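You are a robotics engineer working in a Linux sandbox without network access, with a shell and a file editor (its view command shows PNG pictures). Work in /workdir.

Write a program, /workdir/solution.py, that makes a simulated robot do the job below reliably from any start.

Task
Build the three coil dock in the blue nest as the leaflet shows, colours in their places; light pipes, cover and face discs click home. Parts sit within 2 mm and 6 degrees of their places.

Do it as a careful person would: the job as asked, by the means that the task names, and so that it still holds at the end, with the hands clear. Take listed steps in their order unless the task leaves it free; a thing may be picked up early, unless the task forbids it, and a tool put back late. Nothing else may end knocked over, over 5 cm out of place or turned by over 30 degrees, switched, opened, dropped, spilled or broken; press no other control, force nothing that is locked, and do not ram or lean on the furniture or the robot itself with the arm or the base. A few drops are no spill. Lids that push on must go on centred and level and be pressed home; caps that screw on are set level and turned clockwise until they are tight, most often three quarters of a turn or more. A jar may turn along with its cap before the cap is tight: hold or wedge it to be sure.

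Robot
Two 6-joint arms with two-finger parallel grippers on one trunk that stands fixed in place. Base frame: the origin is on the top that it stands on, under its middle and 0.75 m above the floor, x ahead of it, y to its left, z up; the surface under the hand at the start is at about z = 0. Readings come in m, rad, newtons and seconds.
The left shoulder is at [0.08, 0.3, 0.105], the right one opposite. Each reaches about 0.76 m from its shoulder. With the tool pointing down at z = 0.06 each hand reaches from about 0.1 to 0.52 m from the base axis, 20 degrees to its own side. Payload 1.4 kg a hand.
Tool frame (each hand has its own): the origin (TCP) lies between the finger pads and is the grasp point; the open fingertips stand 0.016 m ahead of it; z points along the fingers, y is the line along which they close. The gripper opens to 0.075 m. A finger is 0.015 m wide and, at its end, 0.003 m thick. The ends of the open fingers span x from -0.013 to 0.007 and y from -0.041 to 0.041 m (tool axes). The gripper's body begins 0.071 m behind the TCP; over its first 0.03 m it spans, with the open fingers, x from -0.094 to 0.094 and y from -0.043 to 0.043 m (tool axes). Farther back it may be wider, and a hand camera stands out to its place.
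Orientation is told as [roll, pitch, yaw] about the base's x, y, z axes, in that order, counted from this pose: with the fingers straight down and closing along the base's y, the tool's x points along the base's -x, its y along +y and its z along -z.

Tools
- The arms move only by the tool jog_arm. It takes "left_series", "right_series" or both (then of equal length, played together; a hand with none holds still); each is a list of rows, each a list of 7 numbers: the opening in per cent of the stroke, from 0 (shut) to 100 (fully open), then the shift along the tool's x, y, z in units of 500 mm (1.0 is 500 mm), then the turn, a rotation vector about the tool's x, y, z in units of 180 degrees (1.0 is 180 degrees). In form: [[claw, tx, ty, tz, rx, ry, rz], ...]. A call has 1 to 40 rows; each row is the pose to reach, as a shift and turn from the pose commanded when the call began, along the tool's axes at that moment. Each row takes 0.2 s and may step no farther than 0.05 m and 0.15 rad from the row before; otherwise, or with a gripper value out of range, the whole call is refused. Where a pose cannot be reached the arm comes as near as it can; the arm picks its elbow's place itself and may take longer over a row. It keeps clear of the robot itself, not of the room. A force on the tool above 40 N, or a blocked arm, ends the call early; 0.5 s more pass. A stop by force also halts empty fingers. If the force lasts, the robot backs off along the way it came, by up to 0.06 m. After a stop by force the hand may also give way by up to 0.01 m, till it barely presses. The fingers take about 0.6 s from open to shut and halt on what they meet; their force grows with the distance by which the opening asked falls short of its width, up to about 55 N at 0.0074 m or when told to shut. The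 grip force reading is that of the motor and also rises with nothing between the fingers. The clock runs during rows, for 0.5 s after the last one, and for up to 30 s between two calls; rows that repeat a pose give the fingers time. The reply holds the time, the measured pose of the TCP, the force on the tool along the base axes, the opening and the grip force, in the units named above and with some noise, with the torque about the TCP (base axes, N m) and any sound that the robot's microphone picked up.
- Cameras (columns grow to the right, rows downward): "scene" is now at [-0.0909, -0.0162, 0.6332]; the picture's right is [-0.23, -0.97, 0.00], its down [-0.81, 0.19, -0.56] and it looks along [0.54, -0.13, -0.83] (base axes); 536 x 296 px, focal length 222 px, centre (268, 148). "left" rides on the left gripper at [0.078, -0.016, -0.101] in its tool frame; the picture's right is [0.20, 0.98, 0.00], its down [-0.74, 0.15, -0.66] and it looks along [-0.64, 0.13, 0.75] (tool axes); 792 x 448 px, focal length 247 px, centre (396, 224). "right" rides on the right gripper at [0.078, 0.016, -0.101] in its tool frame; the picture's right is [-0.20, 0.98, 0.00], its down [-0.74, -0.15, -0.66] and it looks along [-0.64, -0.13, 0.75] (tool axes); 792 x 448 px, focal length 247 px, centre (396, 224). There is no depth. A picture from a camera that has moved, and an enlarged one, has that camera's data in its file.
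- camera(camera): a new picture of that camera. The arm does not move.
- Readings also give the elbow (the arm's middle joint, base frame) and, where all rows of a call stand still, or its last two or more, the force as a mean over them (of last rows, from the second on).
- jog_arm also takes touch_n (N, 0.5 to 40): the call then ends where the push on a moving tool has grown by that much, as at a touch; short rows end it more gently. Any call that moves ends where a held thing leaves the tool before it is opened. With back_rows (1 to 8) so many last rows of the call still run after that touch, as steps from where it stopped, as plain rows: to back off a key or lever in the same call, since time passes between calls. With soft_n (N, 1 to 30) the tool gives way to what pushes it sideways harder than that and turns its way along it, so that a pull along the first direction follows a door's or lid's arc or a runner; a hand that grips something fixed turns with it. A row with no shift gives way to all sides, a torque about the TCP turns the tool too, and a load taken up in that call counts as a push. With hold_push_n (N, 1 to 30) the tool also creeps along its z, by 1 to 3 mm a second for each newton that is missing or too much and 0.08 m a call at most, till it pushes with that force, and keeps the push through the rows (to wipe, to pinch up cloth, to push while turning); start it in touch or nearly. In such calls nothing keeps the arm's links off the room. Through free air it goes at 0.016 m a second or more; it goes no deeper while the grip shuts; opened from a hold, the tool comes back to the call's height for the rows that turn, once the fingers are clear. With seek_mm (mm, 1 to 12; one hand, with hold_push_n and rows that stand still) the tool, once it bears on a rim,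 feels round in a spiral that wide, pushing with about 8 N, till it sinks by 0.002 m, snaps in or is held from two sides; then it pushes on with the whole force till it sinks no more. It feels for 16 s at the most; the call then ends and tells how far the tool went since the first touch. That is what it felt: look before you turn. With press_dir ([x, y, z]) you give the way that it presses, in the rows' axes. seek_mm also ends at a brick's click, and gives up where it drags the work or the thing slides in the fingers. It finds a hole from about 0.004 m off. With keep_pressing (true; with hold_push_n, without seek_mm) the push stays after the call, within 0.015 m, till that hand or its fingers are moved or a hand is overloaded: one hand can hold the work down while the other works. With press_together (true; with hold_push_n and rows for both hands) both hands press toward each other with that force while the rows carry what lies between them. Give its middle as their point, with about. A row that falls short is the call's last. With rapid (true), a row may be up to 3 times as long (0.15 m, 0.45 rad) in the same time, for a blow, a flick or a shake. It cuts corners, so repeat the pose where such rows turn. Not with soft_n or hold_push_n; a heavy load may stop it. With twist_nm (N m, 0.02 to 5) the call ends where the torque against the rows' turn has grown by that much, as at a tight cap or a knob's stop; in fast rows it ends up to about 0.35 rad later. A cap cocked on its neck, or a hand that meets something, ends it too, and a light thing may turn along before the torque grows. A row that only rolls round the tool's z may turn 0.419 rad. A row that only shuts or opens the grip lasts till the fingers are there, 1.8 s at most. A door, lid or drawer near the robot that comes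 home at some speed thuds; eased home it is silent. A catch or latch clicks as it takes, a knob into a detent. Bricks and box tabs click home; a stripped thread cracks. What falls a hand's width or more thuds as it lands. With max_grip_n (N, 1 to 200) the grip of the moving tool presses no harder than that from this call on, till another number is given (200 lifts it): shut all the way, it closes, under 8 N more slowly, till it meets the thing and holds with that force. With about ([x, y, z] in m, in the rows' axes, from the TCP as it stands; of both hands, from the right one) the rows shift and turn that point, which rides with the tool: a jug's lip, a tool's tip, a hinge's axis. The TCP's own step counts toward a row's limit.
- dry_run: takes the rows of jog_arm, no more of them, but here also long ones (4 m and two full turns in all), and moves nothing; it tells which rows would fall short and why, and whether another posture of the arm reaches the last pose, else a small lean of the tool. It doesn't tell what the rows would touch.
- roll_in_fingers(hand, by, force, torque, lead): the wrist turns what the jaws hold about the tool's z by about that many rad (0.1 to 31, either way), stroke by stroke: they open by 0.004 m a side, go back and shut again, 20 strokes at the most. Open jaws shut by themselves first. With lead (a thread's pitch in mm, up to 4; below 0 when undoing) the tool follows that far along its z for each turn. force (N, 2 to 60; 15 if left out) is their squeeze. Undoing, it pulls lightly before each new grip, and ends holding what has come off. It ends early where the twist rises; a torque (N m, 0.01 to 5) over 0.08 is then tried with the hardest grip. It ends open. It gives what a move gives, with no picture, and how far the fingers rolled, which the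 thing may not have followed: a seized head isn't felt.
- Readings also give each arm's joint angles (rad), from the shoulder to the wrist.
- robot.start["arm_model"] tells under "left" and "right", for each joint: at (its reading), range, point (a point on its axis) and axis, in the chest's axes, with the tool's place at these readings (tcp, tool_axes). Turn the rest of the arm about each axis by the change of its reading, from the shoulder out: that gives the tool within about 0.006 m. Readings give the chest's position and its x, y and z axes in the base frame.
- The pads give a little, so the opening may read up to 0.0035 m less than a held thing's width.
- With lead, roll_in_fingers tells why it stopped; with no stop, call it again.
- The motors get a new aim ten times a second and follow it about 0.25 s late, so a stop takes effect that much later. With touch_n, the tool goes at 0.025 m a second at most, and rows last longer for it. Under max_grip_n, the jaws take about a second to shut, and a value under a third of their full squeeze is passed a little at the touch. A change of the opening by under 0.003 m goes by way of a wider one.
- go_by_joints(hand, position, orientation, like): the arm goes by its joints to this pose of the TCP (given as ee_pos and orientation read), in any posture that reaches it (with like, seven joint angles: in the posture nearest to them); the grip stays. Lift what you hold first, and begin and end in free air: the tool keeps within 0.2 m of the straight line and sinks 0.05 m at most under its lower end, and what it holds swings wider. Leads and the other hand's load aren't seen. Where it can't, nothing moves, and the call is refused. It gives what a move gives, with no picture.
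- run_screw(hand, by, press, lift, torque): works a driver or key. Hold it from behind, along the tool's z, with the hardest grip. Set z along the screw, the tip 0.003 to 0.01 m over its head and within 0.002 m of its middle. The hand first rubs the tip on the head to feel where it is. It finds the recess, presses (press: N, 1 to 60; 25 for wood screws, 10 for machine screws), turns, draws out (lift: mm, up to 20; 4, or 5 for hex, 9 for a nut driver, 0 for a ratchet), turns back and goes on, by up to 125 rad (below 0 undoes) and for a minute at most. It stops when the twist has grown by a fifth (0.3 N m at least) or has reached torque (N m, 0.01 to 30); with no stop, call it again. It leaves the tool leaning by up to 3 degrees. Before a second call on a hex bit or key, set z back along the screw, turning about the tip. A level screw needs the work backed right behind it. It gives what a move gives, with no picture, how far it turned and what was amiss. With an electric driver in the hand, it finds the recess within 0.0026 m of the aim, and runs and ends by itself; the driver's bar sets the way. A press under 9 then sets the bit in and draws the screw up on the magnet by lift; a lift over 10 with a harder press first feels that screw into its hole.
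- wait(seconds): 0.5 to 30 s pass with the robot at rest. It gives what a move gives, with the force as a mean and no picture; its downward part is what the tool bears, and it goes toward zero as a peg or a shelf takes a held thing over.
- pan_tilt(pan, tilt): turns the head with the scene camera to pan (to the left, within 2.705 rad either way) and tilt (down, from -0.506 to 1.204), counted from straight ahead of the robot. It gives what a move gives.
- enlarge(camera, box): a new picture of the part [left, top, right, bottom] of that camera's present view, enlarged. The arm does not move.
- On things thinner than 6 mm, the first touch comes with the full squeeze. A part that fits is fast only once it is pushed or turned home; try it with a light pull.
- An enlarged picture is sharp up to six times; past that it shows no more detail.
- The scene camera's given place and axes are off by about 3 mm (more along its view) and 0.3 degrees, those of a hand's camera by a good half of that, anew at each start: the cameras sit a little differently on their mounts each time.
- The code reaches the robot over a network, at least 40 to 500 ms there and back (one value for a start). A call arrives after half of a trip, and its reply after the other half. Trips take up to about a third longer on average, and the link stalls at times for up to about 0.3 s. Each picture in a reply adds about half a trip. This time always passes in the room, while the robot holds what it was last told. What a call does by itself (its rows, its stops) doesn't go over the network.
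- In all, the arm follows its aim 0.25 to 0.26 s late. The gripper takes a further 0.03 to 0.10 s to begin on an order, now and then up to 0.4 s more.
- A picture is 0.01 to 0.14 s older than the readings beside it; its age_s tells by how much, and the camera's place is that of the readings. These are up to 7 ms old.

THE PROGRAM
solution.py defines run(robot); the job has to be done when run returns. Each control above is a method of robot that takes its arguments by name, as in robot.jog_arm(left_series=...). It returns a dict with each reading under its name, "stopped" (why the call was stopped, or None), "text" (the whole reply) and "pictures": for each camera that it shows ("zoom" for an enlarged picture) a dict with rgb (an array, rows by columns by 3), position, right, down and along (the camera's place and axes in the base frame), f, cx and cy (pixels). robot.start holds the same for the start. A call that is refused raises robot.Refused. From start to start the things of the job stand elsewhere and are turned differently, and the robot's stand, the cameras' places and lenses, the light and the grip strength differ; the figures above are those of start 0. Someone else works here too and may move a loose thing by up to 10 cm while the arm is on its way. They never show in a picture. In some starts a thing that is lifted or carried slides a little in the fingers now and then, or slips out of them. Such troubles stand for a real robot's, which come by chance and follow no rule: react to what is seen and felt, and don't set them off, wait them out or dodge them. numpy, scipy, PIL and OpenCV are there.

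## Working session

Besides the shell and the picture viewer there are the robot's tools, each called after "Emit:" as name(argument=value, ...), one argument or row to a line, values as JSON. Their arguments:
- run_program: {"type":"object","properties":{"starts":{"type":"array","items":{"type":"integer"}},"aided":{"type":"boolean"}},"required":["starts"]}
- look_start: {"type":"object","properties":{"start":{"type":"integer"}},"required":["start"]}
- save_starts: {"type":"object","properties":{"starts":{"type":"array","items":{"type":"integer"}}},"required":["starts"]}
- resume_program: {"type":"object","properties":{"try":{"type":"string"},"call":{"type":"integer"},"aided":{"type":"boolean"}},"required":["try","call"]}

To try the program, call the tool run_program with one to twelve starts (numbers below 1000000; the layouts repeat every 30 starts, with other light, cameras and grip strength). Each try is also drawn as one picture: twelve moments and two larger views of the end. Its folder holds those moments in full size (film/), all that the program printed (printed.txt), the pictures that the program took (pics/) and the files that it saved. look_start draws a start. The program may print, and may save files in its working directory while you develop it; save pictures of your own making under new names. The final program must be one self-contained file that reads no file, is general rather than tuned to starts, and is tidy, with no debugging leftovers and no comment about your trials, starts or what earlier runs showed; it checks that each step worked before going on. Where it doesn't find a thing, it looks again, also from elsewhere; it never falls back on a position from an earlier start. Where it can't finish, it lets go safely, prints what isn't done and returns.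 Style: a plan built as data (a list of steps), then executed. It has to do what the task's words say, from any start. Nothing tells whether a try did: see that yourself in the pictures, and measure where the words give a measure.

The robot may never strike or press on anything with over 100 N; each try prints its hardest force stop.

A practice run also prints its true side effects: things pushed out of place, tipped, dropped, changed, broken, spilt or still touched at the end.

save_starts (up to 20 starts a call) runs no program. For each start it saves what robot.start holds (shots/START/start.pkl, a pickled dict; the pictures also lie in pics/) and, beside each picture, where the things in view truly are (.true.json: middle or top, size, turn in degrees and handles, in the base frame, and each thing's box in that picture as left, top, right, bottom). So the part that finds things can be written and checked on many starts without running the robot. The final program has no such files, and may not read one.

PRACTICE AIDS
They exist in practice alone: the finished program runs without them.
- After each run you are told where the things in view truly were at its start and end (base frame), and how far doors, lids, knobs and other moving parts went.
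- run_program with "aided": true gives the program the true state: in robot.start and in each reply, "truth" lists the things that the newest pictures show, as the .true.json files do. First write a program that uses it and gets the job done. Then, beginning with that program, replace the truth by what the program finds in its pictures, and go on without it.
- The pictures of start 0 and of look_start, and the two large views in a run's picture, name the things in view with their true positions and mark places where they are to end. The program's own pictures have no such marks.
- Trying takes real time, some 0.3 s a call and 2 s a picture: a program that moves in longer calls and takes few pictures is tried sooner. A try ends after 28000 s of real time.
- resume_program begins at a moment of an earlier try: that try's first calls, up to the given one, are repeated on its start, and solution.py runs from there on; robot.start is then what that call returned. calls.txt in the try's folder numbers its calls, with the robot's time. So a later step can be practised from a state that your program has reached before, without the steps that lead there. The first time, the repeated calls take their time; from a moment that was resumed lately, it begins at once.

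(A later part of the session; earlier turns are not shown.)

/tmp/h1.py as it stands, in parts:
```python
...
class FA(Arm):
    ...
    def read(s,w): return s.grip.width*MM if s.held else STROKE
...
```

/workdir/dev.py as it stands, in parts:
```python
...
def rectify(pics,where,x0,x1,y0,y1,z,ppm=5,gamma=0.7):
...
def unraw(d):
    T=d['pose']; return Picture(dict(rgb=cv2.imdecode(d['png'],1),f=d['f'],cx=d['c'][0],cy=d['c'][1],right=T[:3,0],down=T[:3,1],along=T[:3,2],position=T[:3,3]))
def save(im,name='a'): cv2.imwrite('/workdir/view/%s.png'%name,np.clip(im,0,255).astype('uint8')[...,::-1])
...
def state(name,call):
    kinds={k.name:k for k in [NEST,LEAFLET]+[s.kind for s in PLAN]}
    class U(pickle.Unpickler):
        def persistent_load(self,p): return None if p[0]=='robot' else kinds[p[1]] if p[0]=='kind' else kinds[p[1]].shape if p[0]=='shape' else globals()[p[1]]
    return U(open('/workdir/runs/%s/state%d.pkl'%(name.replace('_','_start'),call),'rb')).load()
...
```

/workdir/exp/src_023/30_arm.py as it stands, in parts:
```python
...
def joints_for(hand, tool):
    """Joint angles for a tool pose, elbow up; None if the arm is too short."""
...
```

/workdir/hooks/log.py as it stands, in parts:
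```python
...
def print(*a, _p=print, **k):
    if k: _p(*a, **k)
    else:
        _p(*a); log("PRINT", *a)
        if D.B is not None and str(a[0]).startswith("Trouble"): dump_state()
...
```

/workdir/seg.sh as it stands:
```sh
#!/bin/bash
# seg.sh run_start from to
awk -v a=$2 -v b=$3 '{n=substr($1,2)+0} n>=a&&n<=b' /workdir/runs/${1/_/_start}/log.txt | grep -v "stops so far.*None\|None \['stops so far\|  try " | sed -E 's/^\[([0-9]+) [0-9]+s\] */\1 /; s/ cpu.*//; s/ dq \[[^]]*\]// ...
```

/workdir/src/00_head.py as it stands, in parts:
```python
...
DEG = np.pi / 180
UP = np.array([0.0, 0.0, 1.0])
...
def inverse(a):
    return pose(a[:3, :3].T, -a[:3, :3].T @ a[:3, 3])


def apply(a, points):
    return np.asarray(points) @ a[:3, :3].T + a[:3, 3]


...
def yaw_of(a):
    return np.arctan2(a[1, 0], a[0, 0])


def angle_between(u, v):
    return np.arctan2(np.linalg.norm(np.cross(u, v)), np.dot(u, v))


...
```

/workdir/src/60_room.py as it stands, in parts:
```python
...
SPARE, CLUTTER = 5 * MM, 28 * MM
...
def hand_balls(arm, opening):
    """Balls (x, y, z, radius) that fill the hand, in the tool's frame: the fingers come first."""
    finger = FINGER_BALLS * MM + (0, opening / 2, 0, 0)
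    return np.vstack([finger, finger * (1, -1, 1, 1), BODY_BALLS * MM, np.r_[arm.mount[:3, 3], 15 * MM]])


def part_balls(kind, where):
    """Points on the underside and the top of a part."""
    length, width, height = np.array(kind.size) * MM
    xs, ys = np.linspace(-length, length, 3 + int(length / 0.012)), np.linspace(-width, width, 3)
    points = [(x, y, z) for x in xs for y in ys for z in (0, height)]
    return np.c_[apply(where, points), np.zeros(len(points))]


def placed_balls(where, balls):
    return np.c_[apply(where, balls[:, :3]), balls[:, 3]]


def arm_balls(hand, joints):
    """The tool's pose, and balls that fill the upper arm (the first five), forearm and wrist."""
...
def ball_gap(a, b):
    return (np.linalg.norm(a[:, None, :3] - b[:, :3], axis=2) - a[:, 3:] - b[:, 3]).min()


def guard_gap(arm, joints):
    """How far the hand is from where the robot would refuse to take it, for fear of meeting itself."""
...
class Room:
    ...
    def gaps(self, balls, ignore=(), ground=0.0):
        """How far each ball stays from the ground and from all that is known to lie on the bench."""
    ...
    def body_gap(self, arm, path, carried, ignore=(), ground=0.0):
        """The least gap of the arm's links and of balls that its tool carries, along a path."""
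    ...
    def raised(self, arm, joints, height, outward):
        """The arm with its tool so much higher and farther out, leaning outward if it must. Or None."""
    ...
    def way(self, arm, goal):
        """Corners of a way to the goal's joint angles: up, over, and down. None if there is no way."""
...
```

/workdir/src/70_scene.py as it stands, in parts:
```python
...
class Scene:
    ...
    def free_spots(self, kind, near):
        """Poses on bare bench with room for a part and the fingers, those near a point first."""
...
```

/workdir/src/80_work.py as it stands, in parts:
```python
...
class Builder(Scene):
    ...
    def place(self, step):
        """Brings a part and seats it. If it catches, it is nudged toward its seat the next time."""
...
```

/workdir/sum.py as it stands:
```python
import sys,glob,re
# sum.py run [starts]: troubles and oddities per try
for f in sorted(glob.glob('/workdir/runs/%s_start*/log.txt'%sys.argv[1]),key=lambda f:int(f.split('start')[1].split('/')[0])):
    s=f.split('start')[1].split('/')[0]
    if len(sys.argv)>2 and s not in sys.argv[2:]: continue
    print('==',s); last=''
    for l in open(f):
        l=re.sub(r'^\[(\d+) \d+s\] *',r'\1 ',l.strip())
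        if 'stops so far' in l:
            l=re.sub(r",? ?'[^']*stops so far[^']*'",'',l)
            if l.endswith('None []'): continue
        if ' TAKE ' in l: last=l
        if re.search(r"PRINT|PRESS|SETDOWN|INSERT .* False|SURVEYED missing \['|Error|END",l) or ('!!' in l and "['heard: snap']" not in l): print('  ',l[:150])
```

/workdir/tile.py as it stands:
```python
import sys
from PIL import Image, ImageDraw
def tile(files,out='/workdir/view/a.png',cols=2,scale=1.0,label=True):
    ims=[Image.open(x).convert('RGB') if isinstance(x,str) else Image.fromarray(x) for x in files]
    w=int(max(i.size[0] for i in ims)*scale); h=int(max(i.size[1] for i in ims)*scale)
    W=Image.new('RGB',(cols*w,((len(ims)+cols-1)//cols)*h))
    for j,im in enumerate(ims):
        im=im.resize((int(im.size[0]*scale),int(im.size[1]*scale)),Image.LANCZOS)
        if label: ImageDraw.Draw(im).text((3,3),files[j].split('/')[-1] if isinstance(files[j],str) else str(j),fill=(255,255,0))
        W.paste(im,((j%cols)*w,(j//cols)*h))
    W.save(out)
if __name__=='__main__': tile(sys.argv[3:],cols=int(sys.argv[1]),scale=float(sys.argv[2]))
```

Emit:
run_program(
  starts=[149,151,154,155,156,157,158,160,161,162],
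)

```text
start 149: the program ran to its end; ended at 1319 s after 562 calls; force stops 0; side effects: none; picture: runs/027_start149/film.png
truly, at the start (base frame, m): dock floor middle [0.155, 0.144, 0.023], turned -7.0 degrees; green circuit board middle [0.335, 0.355, 0.018], turned -90.0 degrees; small fan middle [0.459, -0.438, 0.007], turned 38.0 degrees; finned heat sink middle [0.225, -0.082, 0.005], turned 50.0 degrees; ferrite disc middle [0.237, -0.205, 0.016], turned -90.0 degrees; blue rimmed coil middle [0.313, -0.28, 0.017], turned -90.0 degrees; finned heat sink middle [0.409, -0.502, 0.005], turned 70.0 degrees; ferrite disc middle [0.237, -0.281, 0.016], turned -91.0 degrees; yellow rimmed coil middle [0.313, -0.355, 0.017], turned -90.0 degrees; finned heat sink middle [0.433, -0.067, 0.005], turned -54.0 degrees; ferrite disc middle [0.237, -0.355, 0.016], turned -90.0 degrees; red rimmed coil middle [0.313, -0.205, 0.017], turned -90.0 degrees; light pipe middle [0.408, 0.203, 0.012], turned -125.0 degrees; light pipe middle [0.397, 0.169, 0.012], turned 112.0 degrees; light pipe middle [0.482, -0.172, 0.012], turned -166.0 degrees; white dock cover middle [0.426, 0.401, 0.017], turned -90.0 degrees
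truly, at the end (base frame, m): dock floor middle [0.3, 0.03, 0.026], turned -90.0 degrees; green circuit board middle [0.299, 0.03, 0.026], turned -90.0 degrees; ferrite disc middle [0.3, 0.028, 0.035], turned 46.0 degrees; blue rimmed coil middle [0.299, 0.103, 0.038], turned -135.0 degrees; ferrite disc middle [0.299, -0.046, 0.035], turned -90.0 degrees; yellow rimmed coil middle [0.299, 0.028, 0.038], turned -14.0 degrees; ferrite disc middle [0.299, 0.102, 0.035], turned -75.0 degrees; red rimmed coil middle [0.299, -0.046, 0.038], turned -60.0 degrees; light pipe middle [0.299, 0.065, 0.036], turned -155.0 degrees; light pipe middle [0.299, -0.009, 0.036], turned 158.0 degrees; light pipe middle [0.299, -0.083, 0.036], turned -31.0 degrees; white dock cover middle [0.3, 0.03, 0.031], turned -90.0 degrees; black face disc middle [0.3, 0.102, 0.048], turned 117.0 degrees; grey face disc middle [0.3, 0.028, 0.048], turned -120.0 degrees; pink face disc middle [0.3, -0.046, 0.048], turned 171.0 degrees
All parts are fitted.

start 151: the program ran to its end; ended at 1491 s after 637 calls; force stops 0; side effects: none; picture: runs/027_start151/film.png
truly, at the start (base frame, m): dock floor middle [0.162, 0.488, 0.019], turned 148.0 degrees; green circuit board middle [0.335, 0.455, 0.018], turned -90.0 degrees; small fan middle [0.389, -0.289, 0.007], turned 170.0 degrees; finned heat sink middle [0.602, -0.262, 0.005], turned -120.0 degrees; ferrite disc middle [0.237, -0.105, 0.016], turned -90.0 degrees; blue rimmed coil middle [0.313, -0.18, 0.017], turned -90.0 degrees; finned heat sink middle [0.135, 0.025, 0.005], turned 3.0 degrees; ferrite disc middle [0.237, -0.18, 0.016], turned -90.0 degrees; yellow rimmed coil middle [0.313, -0.255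, 0.017], turned -90.0 degrees; finned heat sink middle [0.169, 0.143, 0.005], turned 150.0 degrees; ferrite disc middle [0.237, -0.255, 0.016], turned -90.0 degrees; red rimmed coil middle [0.313, -0.105, 0.017], turned -90.0 degrees; light pipe middle [0.47, 0.151, 0.012], turned -180.0 degrees; white dock cover middle [0.56, 0.552, 0.017], turned 178.0 degrees; black face disc middle [0.545, -0.141, 0.005], turned -83.0 degrees; grey face disc middle [0.463, 0.274, 0.005], turned 112.0 degrees
truly, at the end (base frame, m): dock floor middle [0.3, 0.13, 0.026], turned -90.0 degrees; green circuit board middle [0.3, 0.131, 0.026], turned -90.0 degrees; ferrite disc middle [0.301, 0.203, 0.035], turned 149.0 degrees; blue rimmed coil middle [0.301, 0.202, 0.038], turned 111.0 degrees; ferrite disc middle [0.3, 0.128, 0.035], turned -179.0 degrees; yellow rimmed coil middle [0.3, 0.128, 0.038], turned 75.0 degrees; ferrite disc middle [0.301, 0.054, 0.035], turned 81.0 degrees; red rimmed coil middle [0.301, 0.054, 0.038], turned -78.0 degrees; light pipe middle [0.3, 0.092, 0.036], turned 43.0 degrees; light pipe middle [0.3, 0.018, 0.036], turned 45.0 degrees; light pipe middle [0.3, 0.166, 0.036], turned -38.0 degrees; white dock cover middle [0.3, 0.13, 0.031], turned -90.0 degrees; black face disc middle [0.3, 0.202, 0.048], turned -8.0 degrees; grey face disc middle [0.3, 0.128, 0.048], turned 127.0 degrees; pink face disc middle [0.3, 0.054, 0.048], turned 46.0 degrees
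All parts are fitted.

start 154: the program ran to its end; ended at 1219 s after 643 calls; force stops 0; side effects: none; picture: runs/027_start154/film.png
truly, at the start (base frame, m): dock floor middle [0.155, 0.459, 0.025], turned 177.0 degrees; green circuit board middle [0.335, 0.555, 0.018], turned -90.0 degrees; small fan middle [0.432, -0.134, 0.007], turned -80.0 degrees; finned heat sink middle [0.427, 0.043, 0.005], turned 161.0 degrees; ferrite disc middle [0.237, -0.005, 0.016], turned -90.0 degrees; blue rimmed coil middle [0.313, -0.08, 0.017], turned -90.0 degrees; finned heat sink middle [0.461, -0.027, 0.005], turned -107.0 degrees; ferrite disc middle [0.237, -0.08, 0.016], turned -91.0 degrees; yellow rimmed coil middle [0.313, -0.155, 0.017], turned -90.0 degrees; finned heat sink middle [0.421, -0.234, 0.005], turned 81.0 degrees; ferrite disc middle [0.237, -0.155, 0.016], turned -90.0 degrees; red rimmed coil middle [0.313, -0.005, 0.017], turned -90.0 degrees; light pipe middle [0.437, 0.243, 0.012], turned 27.0 degrees; light pipe middle [0.288, 0.393, 0.012], turned -35.0 degrees; light pipe middle [0.478, 0.182, 0.012], turned 97.0 degrees; white dock cover middle [0.433, 0.551, 0.017], turned -94.0 degrees
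truly, at the end (base frame, m): dock floor middle [0.3, 0.23, 0.026], turned -90.0 degrees; green circuit board middle [0.3, 0.23, 0.026], turned -90.0 degrees; small fan middle [0.3, 0.344, 0.03], turned 0.0 degrees; blue rimmed coil middle [0.3, 0.302, 0.038], turned 133.0 degrees; ferrite disc middle [0.3, 0.228, 0.035], turned 13.0 degrees; yellow rimmed coil middle [0.3, 0.228, 0.038], turned -159.0 degrees; ferrite disc middle [0.301, 0.154, 0.035], turned 165.0 degrees; red rimmed coil middle [0.301, 0.154, 0.038], turned -75.0 degrees; light pipe middle [0.3, 0.265, 0.036], turned 101.0 degrees; light pipe middle [0.3, 0.117, 0.036], turned -155.0 degrees; light pipe middle [0.3, 0.191, 0.036], turned -171.0 degrees; white dock cover middle [0.3, 0.23, 0.031], turned -90.0 degrees; black face disc middle [0.3, 0.302, 0.048], turned 99.0 degrees; grey face disc middle [0.3, 0.228, 0.048], turned -57.0 degrees; pink face disc middle [0.3, 0.154, 0.048], turned 37.0 degrees
Trouble: the fingers do not get down beside the pink face disc.
All parts are fitted.

start 155: the program ran to its end; ended at 1142 s after 540 calls; force stops 0; side effects: none; picture: runs/027_start155/film.png
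truly, at the start (base frame, m): dock floor middle [0.268, 0.015, 0.029], turned -77.0 degrees; green circuit board middle [0.335, 0.305, 0.018], turned -90.0 degrees; small fan middle [0.583, -0.339, 0.007], turned -19.0 degrees; finned heat sink middle [0.449, -0.143, 0.005], turned 4.0 degrees; ferrite disc middle [0.237, -0.255, 0.016], turned -90.0 degrees; blue rimmed coil middle [0.313, -0.33, 0.017], turned -90.0 degrees; finned heat sink middle [0.159, -0.474, 0.005], turned 110.0 degrees; ferrite disc middle [0.237, -0.33, 0.016], turned -90.0 degrees; yellow rimmed coil middle [0.313, -0.405, 0.017], turned -90.0 degrees; finned heat sink middle [0.377, -0.517, 0.005], turned -119.0 degrees; red rimmed coil middle [0.313, -0.255, 0.017], turned -90.0 degrees; light pipe middle [0.397, 0.049, 0.012], turned -31.0 degrees; light pipe middle [0.424, 0.107, 0.012], turned -158.0 degrees; white dock cover middle [0.468, 0.319, 0.017], turned -95.0 degrees; black face disc middle [0.131, -0.231, 0.005], turned -93.0 degrees; grey face disc middle [0.466, -0.309, 0.005], turned 11.0 degrees
truly, at the end (base frame, m): dock floor middle [0.3, -0.02, 0.026], turned -90.0 degrees; green circuit board middle [0.3, -0.02, 0.026], turned -90.0 degrees; ferrite disc middle [0.3, -0.096, 0.035], turned 15.0 degrees; blue rimmed coil middle [0.3, 0.052, 0.038], turned 46.0 degrees; ferrite disc middle [0.3, -0.022, 0.035], turned -75.0 degrees; yellow rimmed coil middle [0.3, -0.022, 0.038], turned -15.0 degrees; ferrite disc middle [0.3, 0.052, 0.035], turned 15.0 degrees; red rimmed coil middle [0.3, -0.096, 0.038], turned -61.0 degrees; light pipe middle [0.3, -0.133, 0.036], turned 41.0 degrees; light pipe middle [0.3, -0.059, 0.036], turned -61.0 degrees; light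 pipe middle [0.3, 0.015, 0.036], turned -156.0 degrees; white dock cover middle [0.3, -0.02, 0.031], turned -90.0 degrees; black face disc middle [0.3, 0.052, 0.048], turned -64.0 degrees; grey face disc middle [0.3, -0.022, 0.048], turned 174.0 degrees; pink face disc middle [0.3, -0.096, 0.048], turned -105.0 degrees
All parts are fitted.

start 156: the program ran to its end; ended at 1131 s after 606 calls; force stops 0; side effects: none; picture: runs/027_start156/film.png
truly, at the start (base frame, m): dock floor middle [0.236, 0.26, 0.024], turned 134.0 degrees; green circuit board middle [0.335, 0.555, 0.018], turned -90.0 degrees; small fan middle [0.476, 0.011, 0.007], turned 162.0 degrees; finned heat sink middle [0.178, 0.206, 0.005], turned -70.0 degrees; ferrite disc middle [0.237, -0.005, 0.016], turned -90.0 degrees; blue rimmed coil middle [0.313, -0.08, 0.017], turned -90.0 degrees; finned heat sink middle [0.079, 0.155, 0.005], turned 169.0 degrees; ferrite disc middle [0.237, -0.08, 0.016], turned -90.0 degrees; yellow rimmed coil middle [0.313, -0.155, 0.017], turned -90.0 degrees; finned heat sink middle [0.124, 0.026, 0.005], turned -1.0 degrees; ferrite disc middle [0.237, -0.156, 0.016], turned -85.0 degrees; red rimmed coil middle [0.313, -0.005, 0.017], turned -90.0 degrees; light pipe middle [0.415, 0.03, 0.012], turned -80.0 degrees; light pipe middle [0.391, -0.07, 0.012], turned -147.0 degrees; light pipe middle [0.555, 0.008, 0.012], turned 8.0 degrees; white dock cover middle [0.459, 0.573, 0.017], turned -88.0 degrees
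truly, at the end (base frame, m): dock floor middle [0.3, 0.23, 0.026], turned -90.0 degrees; green circuit board middle [0.3, 0.23, 0.026], turned -90.0 degrees; small fan middle [0.299, 0.344, 0.03], turned 180.0 degrees; blue rimmed coil middle [0.299, 0.302, 0.038], turned 15.0 degrees; ferrite disc middle [0.3, 0.228, 0.035], turned 14.0 degrees; yellow rimmed coil middle [0.3, 0.228, 0.038], turned -99.0 degrees; ferrite disc middle [0.3, 0.155, 0.035], turned 169.0 degrees; red rimmed coil middle [0.3, 0.154, 0.038], turned -75.0 degrees; light pipe middle [0.3, 0.265, 0.036], turned 56.0 degrees; light pipe middle [0.3, 0.191, 0.036], turned 124.0 degrees; light pipe middle [0.3, 0.117, 0.036], turned 95.0 degrees; white dock cover middle [0.3, 0.23, 0.031], turned -90.0 degrees; black face disc middle [0.3, 0.302, 0.048], turned -31.0 degrees; grey face disc middle [0.3, 0.228, 0.048], turned 9.0 degrees; pink face disc middle [0.3, 0.154, 0.048], turned -180.0 degrees
All parts are fitted.

start 157: the program ran to its end; ended at 1368 s after 604 calls; force stops 0; side effects: none; picture: runs/027_start157/film.png
truly, at the start (base frame, m): dock floor middle [0.22, 0.379, 0.027], turned 97.0 degrees; green circuit board middle [0.333, 0.554, 0.018], turned -89.0 degrees; small fan middle [0.157, -0.22, 0.007], turned 27.0 degrees; finned heat sink middle [0.539, -0.028, 0.005], turned -88.0 degrees; ferrite disc middle [0.237, -0.005, 0.016], turned -90.0 degrees; blue rimmed coil middle [0.313, -0.08, 0.017], turned -90.0 degrees; finned heat sink middle [0.451, 0.328, 0.005], turned 111.0 degrees; ferrite disc middle [0.237, -0.08, 0.016], turned -90.0 degrees; yellow rimmed coil middle [0.313, -0.155, 0.017], turned -90.0 degrees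; finned heat sink middle [0.414, -0.088, 0.005], turned 134.0 degrees; ferrite disc middle [0.237, -0.155, 0.016], turned -90.0 degrees; red rimmed coil middle [0.313, -0.005, 0.017], turned -90.0 degrees; light pipe middle [0.441, 0.205, 0.012], turned 24.0 degrees; light pipe middle [0.443, 0.088, 0.012], turned -176.0 degrees; white dock cover middle [0.447, 0.554, 0.017], turned 97.0 degrees; black face disc middle [0.287, -0.293, 0.005], turned -13.0 degrees
truly, at the end (base frame, m): dock floor middle [0.3, 0.23, 0.026], turned -90.0 degrees; green circuit board middle [0.299, 0.231, 0.026], turned -90.0 degrees; small fan middle [0.299, 0.345, 0.03], turned 0.0 degrees; blue rimmed coil middle [0.299, 0.302, 0.038], turned 133.0 degrees; ferrite disc middle [0.299, 0.229, 0.035], turned 14.0 degrees; yellow rimmed coil middle [0.299, 0.229, 0.038], turned -159.0 degrees; ferrite disc middle [0.299, 0.154, 0.035], turned 164.0 degrees; red rimmed coil middle [0.299, 0.154, 0.038], turned -75.0 degrees; light pipe middle [0.299, 0.266, 0.036], turned 92.0 degrees; light pipe middle [0.299, 0.192, 0.036], turned 100.0 degrees; light pipe middle [0.299, 0.118, 0.036], turned -73.0 degrees; white dock cover middle [0.3, 0.23, 0.031], turned -90.0 degrees; black face disc middle [0.3, 0.302, 0.048], turned -59.0 degrees; grey face disc middle [0.3, 0.228, 0.048], turned 178.0 degrees; pink face disc middle [0.299, 0.154, 0.048], turned -59.0 degrees
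All parts are fitted.

start 158: the program ran to its end; ended at 1681 s after 882 calls; force stops 0; side effects: none; picture: runs/027_start158/film.png
truly, at the start (base frame, m): dock floor middle [0.234, 0.206, 0.03], turned 82.0 degrees; green circuit board middle [0.335, 0.255, 0.018], turned -90.0 degrees; finned heat sink middle [0.39, -0.101, 0.005], turned -71.0 degrees; ferrite disc middle [0.237, -0.305, 0.016], turned -90.0 degrees; blue rimmed coil middle [0.313, -0.38, 0.017], turned -90.0 degrees; finned heat sink middle [0.136, -0.52, 0.005], turned 74.0 degrees; ferrite disc middle [0.237, -0.38, 0.016], turned -90.0 degrees; yellow rimmed coil middle [0.313, -0.455, 0.017], turned -90.0 degrees; finned heat sink middle [0.471, -0.19, 0.005], turned -6.0 degrees; red rimmed coil middle [0.313, -0.305, 0.017], turned -90.0 degrees; light pipe middle [0.504, 0.256, 0.012], turned 62.0 degrees; light pipe middle [0.426, -0.233, 0.012], turned -56.0 degrees; white dock cover middle [0.437, 0.237, 0.017], turned 94.0 degrees; black face disc middle [0.446, -0.308, 0.005], turned -38.0 degrees; grey face disc middle [0.427, -0.022, 0.005], turned 102.0 degrees; pink face disc middle [0.155, -0.257, 0.005], turned -131.0 degrees
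truly, at the end (base frame, m): dock floor middle [0.3, -0.07, 0.026], turned -90.0 degrees; green circuit board middle [0.3, -0.07, 0.026], turned -90.0 degrees; small fan middle [0.299, 0.044, 0.03], turned -180.0 degrees; finned heat sink middle [0.3, -0.072, 0.029], turned -45.0 degrees; ferrite disc middle [0.3, -0.072, 0.035], turned 30.0 degrees; blue rimmed coil middle [0.313, -0.38, 0.017], turned -90.0 degrees; ferrite disc middle [0.299, 0.002, 0.035], turned 91.0 degrees; yellow rimmed coil middle [0.313, -0.455, 0.017], turned -90.0 degrees; finned heat sink middle [0.3, -0.146, 0.029], turned -62.0 degrees; ferrite disc middle [0.239, -0.461, 0.017], turned -95.0 degrees; red rimmed coil middle [0.313, -0.305, 0.017], turned -90.0 degrees; light pipe middle [0.3, -0.183, 0.036], turned 157.0 degrees; white dock cover middle [0.437, 0.237, 0.017], turned 94.0 degrees; black face disc middle [0.446, -0.308, 0.005], turned -38.0 degrees; grey face disc middle [0.427, -0.022, 0.005], turned 102.0 degrees; pink face disc middle [0.155, -0.257, 0.005], turned -131.0 degrees
Trouble: the right arm was stopped: stopped in row 8 (right hand): the held thing left the tool; the commanded pose is now the measured one.
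CRASH

start 160: the program ran to its end; ended at 130 s after 72 calls; force stops 0; side effects: dk floor is still touched; picture: runs/027_start160/film.png
truly, at the start (base frame, m): dock floor middle [0.181, 0.112, 0.022], turned 52.0 degrees; green circuit board middle [0.335, 0.355, 0.018], turned -90.0 degrees; ferrite disc middle [0.237, -0.205, 0.016], turned -90.0 degrees; blue rimmed coil middle [0.313, -0.28, 0.017], turned -90.0 degrees; finned heat sink middle [0.441, -0.422, 0.005], turned -17.0 degrees; ferrite disc middle [0.237, -0.28, 0.016], turned -90.0 degrees; yellow rimmed coil middle [0.313, -0.355, 0.017], turned -90.0 degrees; finned heat sink middle [0.427, -0.028, 0.005], turned -166.0 degrees; ferrite disc middle [0.237, -0.355, 0.016], turned -90.0 degrees; red rimmed coil middle [0.313, -0.205, 0.017], turned -90.0 degrees; light pipe middle [0.472, 0.202, 0.012], turned 93.0 degrees; light pipe middle [0.386, -0.154, 0.012], turned -107.0 degrees; light pipe middle [0.449, 0.166, 0.012], turned -178.0 degrees; white dock cover middle [0.43, 0.381, 0.017], turned -85.0 degrees; black face disc middle [0.351, -0.5, 0.005], turned 2.0 degrees; grey face disc middle [0.135, -0.169, 0.005], turned 137.0 degrees
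truly, at the end (base frame, m): dock floor middle [0.134, 0.112, 0.11], turned 54.0 degrees; green circuit board middle [0.335, 0.355, 0.018], turned -90.0 degrees; finned heat sink middle [0.546, -0.427, 0.005], turned -27.0 degrees; ferrite disc middle [0.237, -0.205, 0.016], turned -90.0 degrees; blue rimmed coil middle [0.313, -0.28, 0.017], turned -90.0 degrees; finned heat sink middle [0.441, -0.422, 0.005], turned -17.0 degrees; ferrite disc middle [0.237, -0.28, 0.016], turned -90.0 degrees; yellow rimmed coil middle [0.313, -0.355, 0.017], turned -90.0 degrees; finned heat sink middle [0.427, -0.028, 0.005], turned -166.0 degrees; ferrite disc middle [0.237, -0.355, 0.016], turned -90.0 degrees; red rimmed coil middle [0.313, -0.205, 0.017], turned -90.0 degrees; light pipe middle [0.386, -0.154, 0.012], turned -107.0 degrees; white dock cover middle [0.43, 0.381, 0.017], turned -85.0 degrees; black face disc middle [0.351, -0.5, 0.005], turned 2.0 degrees; grey face disc middle [0.135, -0.169, 0.005], turned 137.0 degrees
Trouble: the floor is not where it was seen.
Trouble: the left arm has no free way.
Trouble: there is no room to put the floor down.
Trouble: there is no room to put the floor down.
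Trouble: there is no room to put the floor down.
Trouble: there is no room to put the floor down.
Trouble: there is no room to put the floor down.
Trouble: there is no room to put the floor down.
Stopped: gave up after 8 attempts.
Trouble: there is no room to put the floor down.
Trouble: there is no room to put the floor down.
Trouble: there is no room to put the floor down.
Trouble: there is no room to put the floor down.
Trouble: there is no room to put the floor down.
Trouble: there is no room to put the floor down.
Trouble: there is no room to put the floor down.
Trouble: there is no room to put the floor down.
The hands could not be withdrawn.
Not fitted: floor, board, fan, light pipe, light pipe, light pipe, heat sink, heat sink, heat sink, ferrite, ferrite, ferrite, blue coil, yellow coil, red coil, cover, black face disc, grey face disc, pink face disc.

start 161: the program ran to its end; ended at 1305 s after 714 calls; force stops 0; side effects: none; picture: runs/027_start161/film.png
truly, at the start (base frame, m): dock floor middle [0.188, 0.158, 0.024], turned 109.0 degrees; green circuit board middle [0.325, 0.256, 0.018], turned -86.0 degrees; small fan middle [0.199, -0.61, 0.007], turned -57.0 degrees; finned heat sink middle [0.573, -0.341, 0.005], turned -70.0 degrees; ferrite disc middle [0.237, -0.305, 0.016], turned -90.0 degrees; blue rimmed coil middle [0.313, -0.38, 0.017], turned -90.0 degrees; finned heat sink middle [0.38, -0.523, 0.005], turned -172.0 degrees; ferrite disc middle [0.237, -0.38, 0.016], turned -90.0 degrees; yellow rimmed coil middle [0.313, -0.455, 0.017], turned -90.0 degrees; finned heat sink middle [0.317, -0.517, 0.005], turned 140.0 degrees; ferrite disc middle [0.237, -0.455, 0.016], turned -90.0 degrees; red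 rimmed coil middle [0.313, -0.305, 0.017], turned -90.0 degrees; light pipe middle [0.399, -0.244, 0.012], turned -44.0 degrees; light pipe middle [0.377, -0.145, 0.012], turned 62.0 degrees; light pipe middle [0.458, -0.084, 0.012], turned -180.0 degrees; white dock cover middle [0.565, 0.313, 0.017], turned -115.0 degrees
truly, at the end (base frame, m): dock floor middle [0.3, -0.07, 0.026], turned -90.0 degrees; green circuit board middle [0.299, -0.07, 0.026], turned -90.0 degrees; finned heat sink middle [0.299, -0.147, 0.029], turned 141.0 degrees; ferrite disc middle [0.299, -0.146, 0.035], turned 27.0 degrees; finned heat sink middle [0.299, -0.073, 0.029], turned -75.0 degrees; ferrite disc middle [0.299, -0.072, 0.035], turned 46.0 degrees; yellow rimmed coil middle [0.3, -0.072, 0.038], turned -16.0 degrees; red rimmed coil middle [0.299, -0.146, 0.038], turned -59.0 degrees; light pipe middle [0.299, -0.109, 0.036], turned 77.0 degrees; light pipe middle [0.299, -0.183, 0.036], turned 76.0 degrees; white dock cover middle [0.3, -0.07, 0.031], turned -90.0 degrees; black face disc middle [0.3, 0.002, 0.048], turned 132.0 degrees; grey face disc middle [0.3, -0.072, 0.048], turned -70.0 degrees; pink face disc middle [0.3, -0.146, 0.048], turned -158.0 degrees
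Trouble: the left arm was stopped: stopped in row 8 (left hand): the held thing left the tool; the commanded pose is now the measured one.
Trouble: the yellow coil does not sit right.
Trouble: the left arm was stopped: stopped in row 9 (left hand): the held thing left the tool; the commanded pose is now the measured one.
All parts are fitted.

start 162: the program ran to its end; ended at 1523 s after 693 calls; force stops 0; side effects: none; picture: runs/027_start162/film.png
truly, at the start (base frame, m): dock floor middle [0.226, 0.643, 0.03], turned 78.0 degrees; green circuit board middle [0.335, 0.555, 0.018], turned -90.0 degrees; small fan middle [0.074, -0.149, 0.007], turned -103.0 degrees; finned heat sink middle [0.497, -0.033, 0.005], turned -95.0 degrees; ferrite disc middle [0.237, -0.005, 0.016], turned -90.0 degrees; blue rimmed coil middle [0.313, -0.08, 0.017], turned -90.0 degrees; finned heat sink middle [0.289, -0.264, 0.005], turned 2.0 degrees; ferrite disc middle [0.237, -0.08, 0.016], turned -90.0 degrees; yellow rimmed coil middle [0.313, -0.155, 0.017], turned -90.0 degrees; finned heat sink middle [0.095, 0.059, 0.005], turned 94.0 degrees; ferrite disc middle [0.237, -0.155, 0.016], turned -90.0 degrees; red rimmed coil middle [0.313, -0.005, 0.017], turned -90.0 degrees; light pipe middle [0.405, 0.287, 0.012], turned -153.0 degrees; white dock cover middle [0.496, 0.642, 0.017], turned -95.0 degrees; black face disc middle [0.451, 0.114, 0.005], turned 32.0 degrees; grey face disc middle [0.587, -0.066, 0.005], turned 70.0 degrees
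truly, at the end (base frame, m): dock floor middle [0.3, 0.23, 0.026], turned -90.0 degrees; green circuit board middle [0.299, 0.23, 0.026], turned -90.0 degrees; small fan middle [0.299, 0.345, 0.03], turned -90.0 degrees; blue rimmed coil middle [0.299, 0.302, 0.038], turned 134.0 degrees; finned heat sink middle [0.299, 0.154, 0.029], turned -60.0 degrees; ferrite disc middle [0.299, 0.229, 0.035], turned 12.0 degrees; yellow rimmed coil middle [0.299, 0.229, 0.038], turned 75.0 degrees; ferrite disc middle [0.299, 0.154, 0.035], turned 164.0 degrees; red rimmed coil middle [0.299, 0.154, 0.038], turned -65.0 degrees; light pipe middle [0.299, 0.117, 0.036], turned 97.0 degrees; light pipe middle [0.299, 0.191, 0.036], turned 177.0 degrees; light pipe middle [0.299, 0.265, 0.036], turned -72.0 degrees; white dock cover middle [0.3, 0.23, 0.031], turned -90.0 degrees; black face disc middle [0.299, 0.302, 0.048], turned -9.0 degrees; grey face disc middle [0.3, 0.228, 0.048], turned 160.0 degrees; pink face disc middle [0.3, 0.154, 0.048], turned -130.0 degrees
Trouble: the fingers do not get down beside the cover.
Trouble: the fingers do not get down beside the cover.
Trouble: the fingers did not close on the cover.
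Trouble: the left arm was stopped: stopped in row 19 (left hand): the held thing left the tool; the commanded pose is now the measured one.
All parts are fitted.
```

```bash
cd /workdir
python sum.py 027 154 158 161 162 | cut -c1-170; ./seg.sh 027_160 36 62 170
```

```text
== 154
   113 SETDOWN
   438 INSERT yellow coil False  clicks 3/3 r(-0.3 0.2 0.0) t(-1.2 -2.4 3.8)
   520 SETDOWN
   592 PRINT Trouble: the fingers do not get down beside the pink face disc.
   606 SETDOWN
   643 PRINT All parts are fitted.
   643 END cpu 108
== 158
   293 !! jog_arm stopped in row 8 (right hand): the held thing left the tool; the commanded pose is now the measured one ['stopped in row 8 (right hand)
   293 PRINT Trouble: the right arm was stopped: stopped in row 8 (right hand): the held thing left the tool; the commanded pose is now the measured one.
   479 SURVEYED missing ['ferrite']
   685 SURVEYED missing ['ferrite']
   882 SURVEYED missing ['ferrite']
   if D.vain > 2: raise SystemError("search in vain")
   SystemError: search in vain
   882 PRINT CRASH
   882 END cpu 170
== 161
   71 !! jog_arm stopped in row 8 (left hand): the held thing left the tool; the commanded pose is now the measured one ['stopped in row 8 (left hand): t
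   71 PRINT Trouble: the left arm was stopped: stopped in row 8 (left hand): the held thing left the tool; the commanded pose is now the measured one.
   139 INSERT fan False  clicks 0/0 r(0.1 0.8 -0.2) t(-2.2 -1.0 3.3)
   416 INSERT ferrite False  clicks 3/3 r(-10.0 -4.6 -0.4) t(0.0 0.2 3.2)
   495 PRINT Trouble: the yellow coil does not sit right.
   536 SETDOWN
   537 !! jog_arm stopped in row 9 (left hand): the held thing left the tool; the commanded pose is now the measured one ['stopped in row 9 (left hand): 
   537 PRINT Trouble: the left arm was stopped: stopped in row 9 (left hand): the held thing left the tool; the commanded pose is now the measured one.
   559 SETDOWN
   637 INSERT black face disc False  clicks 4/5 r(-1.0 0.4 0.0) t(-2.9 -3.8 2.0)
   653 PRESS black face disc -72 0
   714 PRINT All parts are fitted.
   714 END cpu 126
== 162
   110 SETDOWN
   485 PRINT Trouble: the fingers do not get down beside the cover.
   497 PRINT Trouble: the fingers do not get down beside the cover.
   512 SETDOWN
   529 PRINT Trouble: the fingers did not close on the cover.
   579 !! jog_arm stopped in row 19 (left hand): the held thing left the tool; the commanded pose is now the measured one ['stopped in row 19 (left hand)
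   579 PRINT Trouble: the left arm was stopped: stopped in row 19 (left hand): the held thing left the tool; the commanded pose is now the measured one.
   628 SETDOWN
   693 PRINT All parts are fitted.
   693 END cpu 129
36 see#24 left floor FAIL 0.28 0.41 n=310 r(0.0 0.2 -26.3) t(16.1 21.8 -2.6)
36 PRINT Trouble: the floor is not where it was seen.
38 move left n=10 at [179.3 113.4 105.4] err [-0. -0.3 1.3] F [-0. 0. -1.] w 38.0
39 move left n=15 at [171.4 124.9 148.1] err [-0.1 -0.2 -0. ] F [ 0. -1. -1.] w 38.0
45 SCAN 3 left 6
45 see#25 left nest OK 0.88 n=310 r(0.3 -0.5 -0.4) t(3.5 -3.1 1.5)
45 see#26 left floor OK 0.83 n=514 r(-0.0 -0.0 -1.2) t(-6.0 1.8 0.9)
45 SURVEYED missing ['fan']
45 things [('leaflet', 0.52, 0.07), ('nest', 0.3, 0.03), ('cover', 0.42, 0.38), ('board', 0.33, 0.36), ('ferrite', 0.24, -0.2), ('ferrite', 0.24, -0.28), ('yellow ', 0.32
45 TAKE floor [0.117, 0.106, 0.001] tilt 0 to [0.298, 0.032, 0.01] left grip 0 cost 0.2 pitch -0 yaw -8 -> -150
46 move left n=19 at [114.3 106.8 71. ] err [-1.3 -0.9 -0.1] F [ 0. -1. 1.] w 38.0
47 see#27 left floor OK 0.88 n=422 r(-0.2 0.3 -0.1) t(-3.4 0.5 1.0)
49 move left n=6 at [112.8 107.5 55.3] err [-1.3 -1. 0.8] F [-0. 1. 0.] w 17.8
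50 see#28 left floor OK 0.87 n=437 r(-0.1 -0.0 0.0) t(-0.4 0.4 0.1)
51 move left n=8 at [113.9 108.8 34.1] err [0.1 0.1 0.4] F [0. 0. 1.] w 17.8
52 see#29 left floor OK 0.87 n=411 r(-0.0 0.1 -0.0) t(-1.0 0.7 0.0)
53 move left n=2 at [113.9 109.2 33.5] err [ 0.5 0.2 -0.5] F [ 1. -1. 0.] w 17.8
54 grip left 0.0 -> 6.7 N 46.0
55 move left n=12 at [115.5 112.1 69.6] err [ 1.4 3. -2.1] F [-2. -2. -8.] w 7.7
56 see#30 left floor HELD OK 0.79 0.84 n=392 r(-4.0 -5.4 1.7) t(2.9 -2.0 -0.8)
56 PRINT Trouble: the left arm has no free way.
58 move left n=10 at [122. 117.1 98.7] err [ 7.1 5.1 -1.2] F [-1. 0. -5.] w 6.9
58 PRINT Trouble: there is no room to put the floor down.
60 move left n=10 at [123.8 116.3 127.8] err [ 1.8 -0.8 -1. ] F [-0. -0. -2.] w 6.6
60 PRINT Trouble: there is no room to put the floor down.
61 PRINT Trouble: there is no room to put the floor down.
62 PRINT Trouble: there is no room to put the floor down.
```

View /workdir/runs/027_start160/film.png

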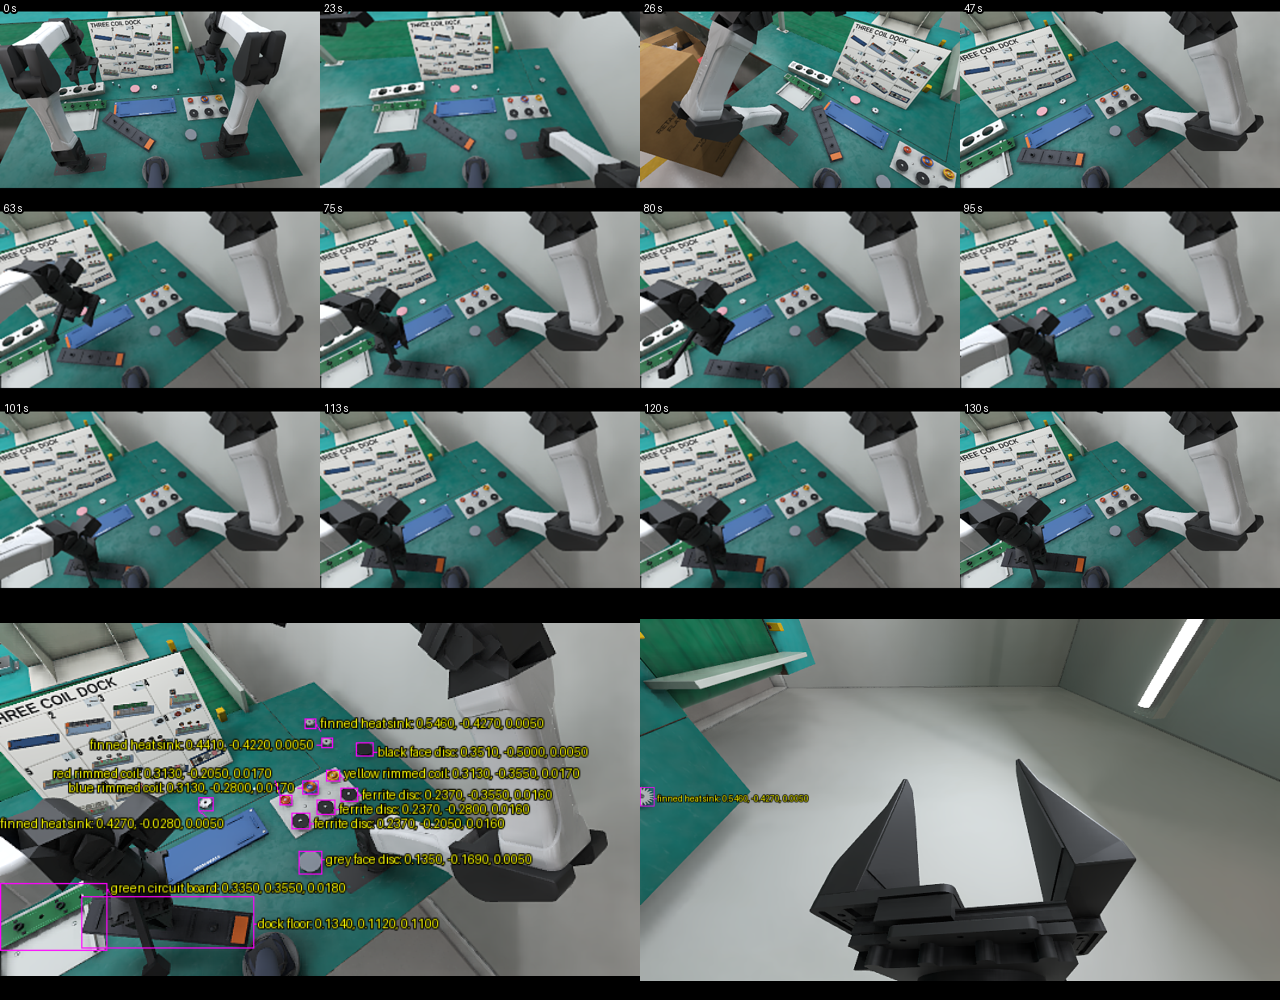

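```bash
cd /workdir && cat > /tmp/q6.py <<'E'
exec(open('/workdir/dev.py').read())
for c in (56,60):
    B=state('027_160',c); R=B.room; arm=B.arms[0]; th=arm.held
    print(c,'place',th.place[:3,3],'tilt',angle_between(th.place[:3,2],UP)/DEG,'ends',apply(th.place,[(-.135,0,0),(.135,0,0)]).round(3).tolist(),'q',arm.joints)
    carried=np.vstack([hand_balls(arm,arm.read("gripper_width")),part_balls(th.kind,th.pose)])
    tool,links=arm_balls(arm.name,arm.joints); balls=placed_balls(tool,carried)
    g=R.gaps(balls); print(' gaps',g.min(),balls[g.argmin()],'self',ball_gap(balls,links[:5]),'guard',guard_gap(arm,arm.joints))
    goal=joints_for(arm.name,R.spurned[0]); print(' goal',goal, R.body_gap(arm,[goal],carried,ground=CLUTTER))
    for h in (0,.02,.04,.07,.11):
        print('  ',h,[ (round(R.body_gap(arm,[q],carried,ground=CLUTTER)*1000) if (q:=R.raised(arm,arm.joints,h,s*h)) is not None else None) for s in (0,.5,1,2,-.5)])
    t=time.time(); print(' way',R.way(arm,goal) is not None,time.time()-t)
    sp=list(B.free_spots(th.kind,th.place[:3,3])); print(' spots',len(sp),[(s[:2,3].round(2).tolist(),round(yaw_of(s)/DEG)) for s in sp[:5]])
im=np.stack([B.bare*255]*3,-1)[::-1,::-1][:, 150:-150]; save(im)
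E
python /tmp/q6.py
```

```text
56 place [0.119 0.112 0.037] tilt 7.712530268026936 ends [[0.039, 0.004, 0.022], [0.199, 0.219, 0.053]] q [ 1.119 -0.178  2.206  1.121  1.593  0.974]
 gaps -0.019656602205003905 [0.016 0.021 0.02  0.   ] self 0.07163101120201176 guard 0.06210591529386411
 goal [ 0.892 -0.1    2.114  1.082  1.609  0.766] -0.005421175842459883
   0 [-20, -20, -20, -20, -20]
   0.02 [-2, -5, -4, 0, 0]
   0.04 [-2, -4, 9, 20, 9]
   0.07 [-2, 5, 36, 57, 14]
   0.11 [-2, 22, 41, 80, 23]
 way False 0.11122655868530273
 spots 16 [([0.48, -0.24], 90), ([0.48, -0.24], 120), ([0.48, -0.24], 150), ([0.48, -0.24], -90), ([0.48, -0.24], -60)]
60 place [0.13  0.117 0.095] tilt 10.909322567889642 ends [[0.051, 0.01, 0.073], [0.209, 0.224, 0.118]] q [ 1.117 -0.2    1.985  1.364  1.649  0.969]
 gaps 0.008212112347900681 [0.022 0.025 0.102 0.   ] self 0.07657144137113303 guard 0.07897107911137127
 goal [ 0.892 -0.1    2.114  1.082  1.609  0.766] -0.005421175842459883
   0 [8, 8, 8, 8, 8]
   0.02 [8, 6, 7, 16, 13]
   0.04 [8, 7, 16, 41, 19]
   0.07 [7, 14, 42, 53, 22]
   0.11 [6, 32, 42, 95, 30]
 way True 0.26822757720947266
 spots 16 [([0.48, -0.24], 90), ([0.48, -0.24], 120), ([0.48, -0.24], 150), ([0.48, -0.24], -90), ([0.48, -0.24], -60)]
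```

View /workdir/view/a.png

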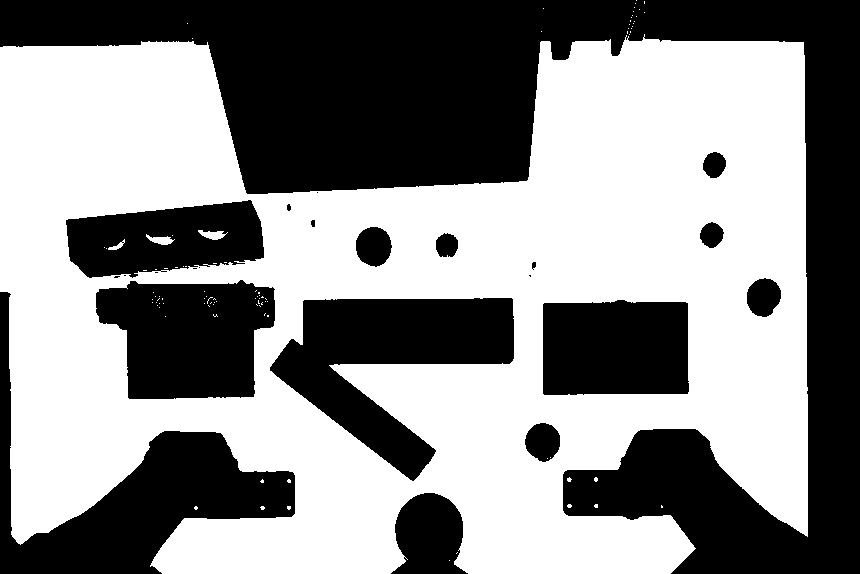

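```bash
cd /workdir && ./seg.sh 027_158 283 312 150 | head -30; grep "try .*ferrite" runs/027_start158/log.txt | sed -n 4,16p | cut -c1-100; cat > /tmp/q7.py <<'E'
exec(open('/workdir/dev.py').read())
a=cv2.imread('/workdir/runs/027_start160/ov/026.jpg')[...,::-1]; b=cv2.imread('/workdir/runs/027_start160/ov/030.jpg')[...,::-1]
out=[]
for n in (3,4):
    S=pickle.load(open('/workdir/runs/027_start158/scan%d.pkl'%n,'rb')); print(S['eye'],S['camera'][:3,3]); pics=[unraw(p) for p in S['pics']]
    out.append(rectify(pics,inverse(S['camera']),180,356,-510,-410,15,ppm=4.5))
save(np.vstack([np.hstack([cv2.resize(x,(792,448)) for x in (a,b)]),np.hstack([cv2.resize(x,(792,448)) for x in out])])[::1,::1])
E
python /tmp/q7.py
```

```text
283 see#167 right heat sink OK 0.92 n=128 r(0.0 0.1 0.0) t(0.2 -0.1 0.8)
283 CHECK heat sink r(0.0 0.1 -0.0) t(0.1 0.1 0.4)
284 move right n=2 at [ 290.4 -147.1 71.6] err [ 0.4 -0. 0.8] F [-1. 0. -2.] w 42.2
284 TAKE ferrite [0.23, -0.455, 0.014] tilt 1 to [0.291, 0.004, 0.034] right grip 0 cost 0.3 pitch -0 yaw -45 -> 105
286 move right n=44 at [ 226.6 -452.6 52.9] err [-1.8 0.1 -1.3] F [-2. 1. 1.] w 73.7
287 see#168 right ferrite OK 0.95 n=65 r(-1.3 0.2 -0.1) t(-2.1 1.1 1.6)
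288 move right n=5 at [ 226.8 -450.8 38.4] err [-0.4 0.4 -0.7] F [-1. -1. 1.] w 53.7
289 see#169 right ferrite OK 0.95 n=65 r(-0.5 -0.1 -0.0) t(-0.4 -0.2 0.2)
290 move right n=4 at [ 227.2 -450.6 28.5] err [0.1 0.5 0.4] F [-0. 0. 1.] w 53.7
291 see#170 right ferrite OK 0.94 n=66 r(-0.3 -0.0 -0.0) t(-0.6 0.1 -0.1)
292 grip right 0.0 -> 42.4 N 19.1
293 !! jog_arm stopped in row 8 (right hand): the held thing left the tool; the commanded pose is now the measured one ['stopped in row 8 (right hand)
293 PRINT Trouble: the right arm was stopped: stopped in row 8 (right hand): the held thing left the tool; the commanded pose is now the measured one.
295 grip right 49.0 -> 49.0 N 0.0
296 move right n=10 at [ 229.1 -452.2 83.8] err [ 0.9 -0.9 0. ] F [ 0. 0. -1.] w 49.0
298 move right n=9 at [ 220.9 -442.4 149.9] err [ 0.1 -0.9 1.4] F [-0. 0. -1.] w 49.0
304 SCAN 3 right 6
304 see#171 right nest FAIL 0.00 n=0 r(0.0 0.0 0.0) t(0.0 0.0 0.0)
305 move right n=36 at [ 291.6 -256. 536.9] err [-2.3 0.6 1.7] F [0. 1. 0.] w 49.0
[37 144s]   try scene ferrite [ 0.02 -0.02] yaw 0 0.65
[333 1231s]   try scene ferrite [ 0.02 -0.01] yaw 0 0.68
[333 1231s]   try scene ferrite [ 0.13 -0.32] yaw 0 0.66
[333 1232s]   try scene ferrite [ 0.01 -0.01] yaw 0 0.66
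[538 1672s]   try scene ferrite [ 0.12 -0.32] yaw 0 0.67
[538 1673s]   try scene ferrite [ 0.01 -0.01] yaw 0 0.65
[739 2059s]   try scene ferrite [ 0.02 -0.01] yaw 0 0.62
[739 2060s]   try scene ferrite [ 0.01 -0.02] yaw 0 0.65
[882 2446s]   try left ferrite [0.34 0.75] yaw 0 0.56
right [ 0.178 -0.373  0.254]
scene [-0.11   0.041  0.634]
```

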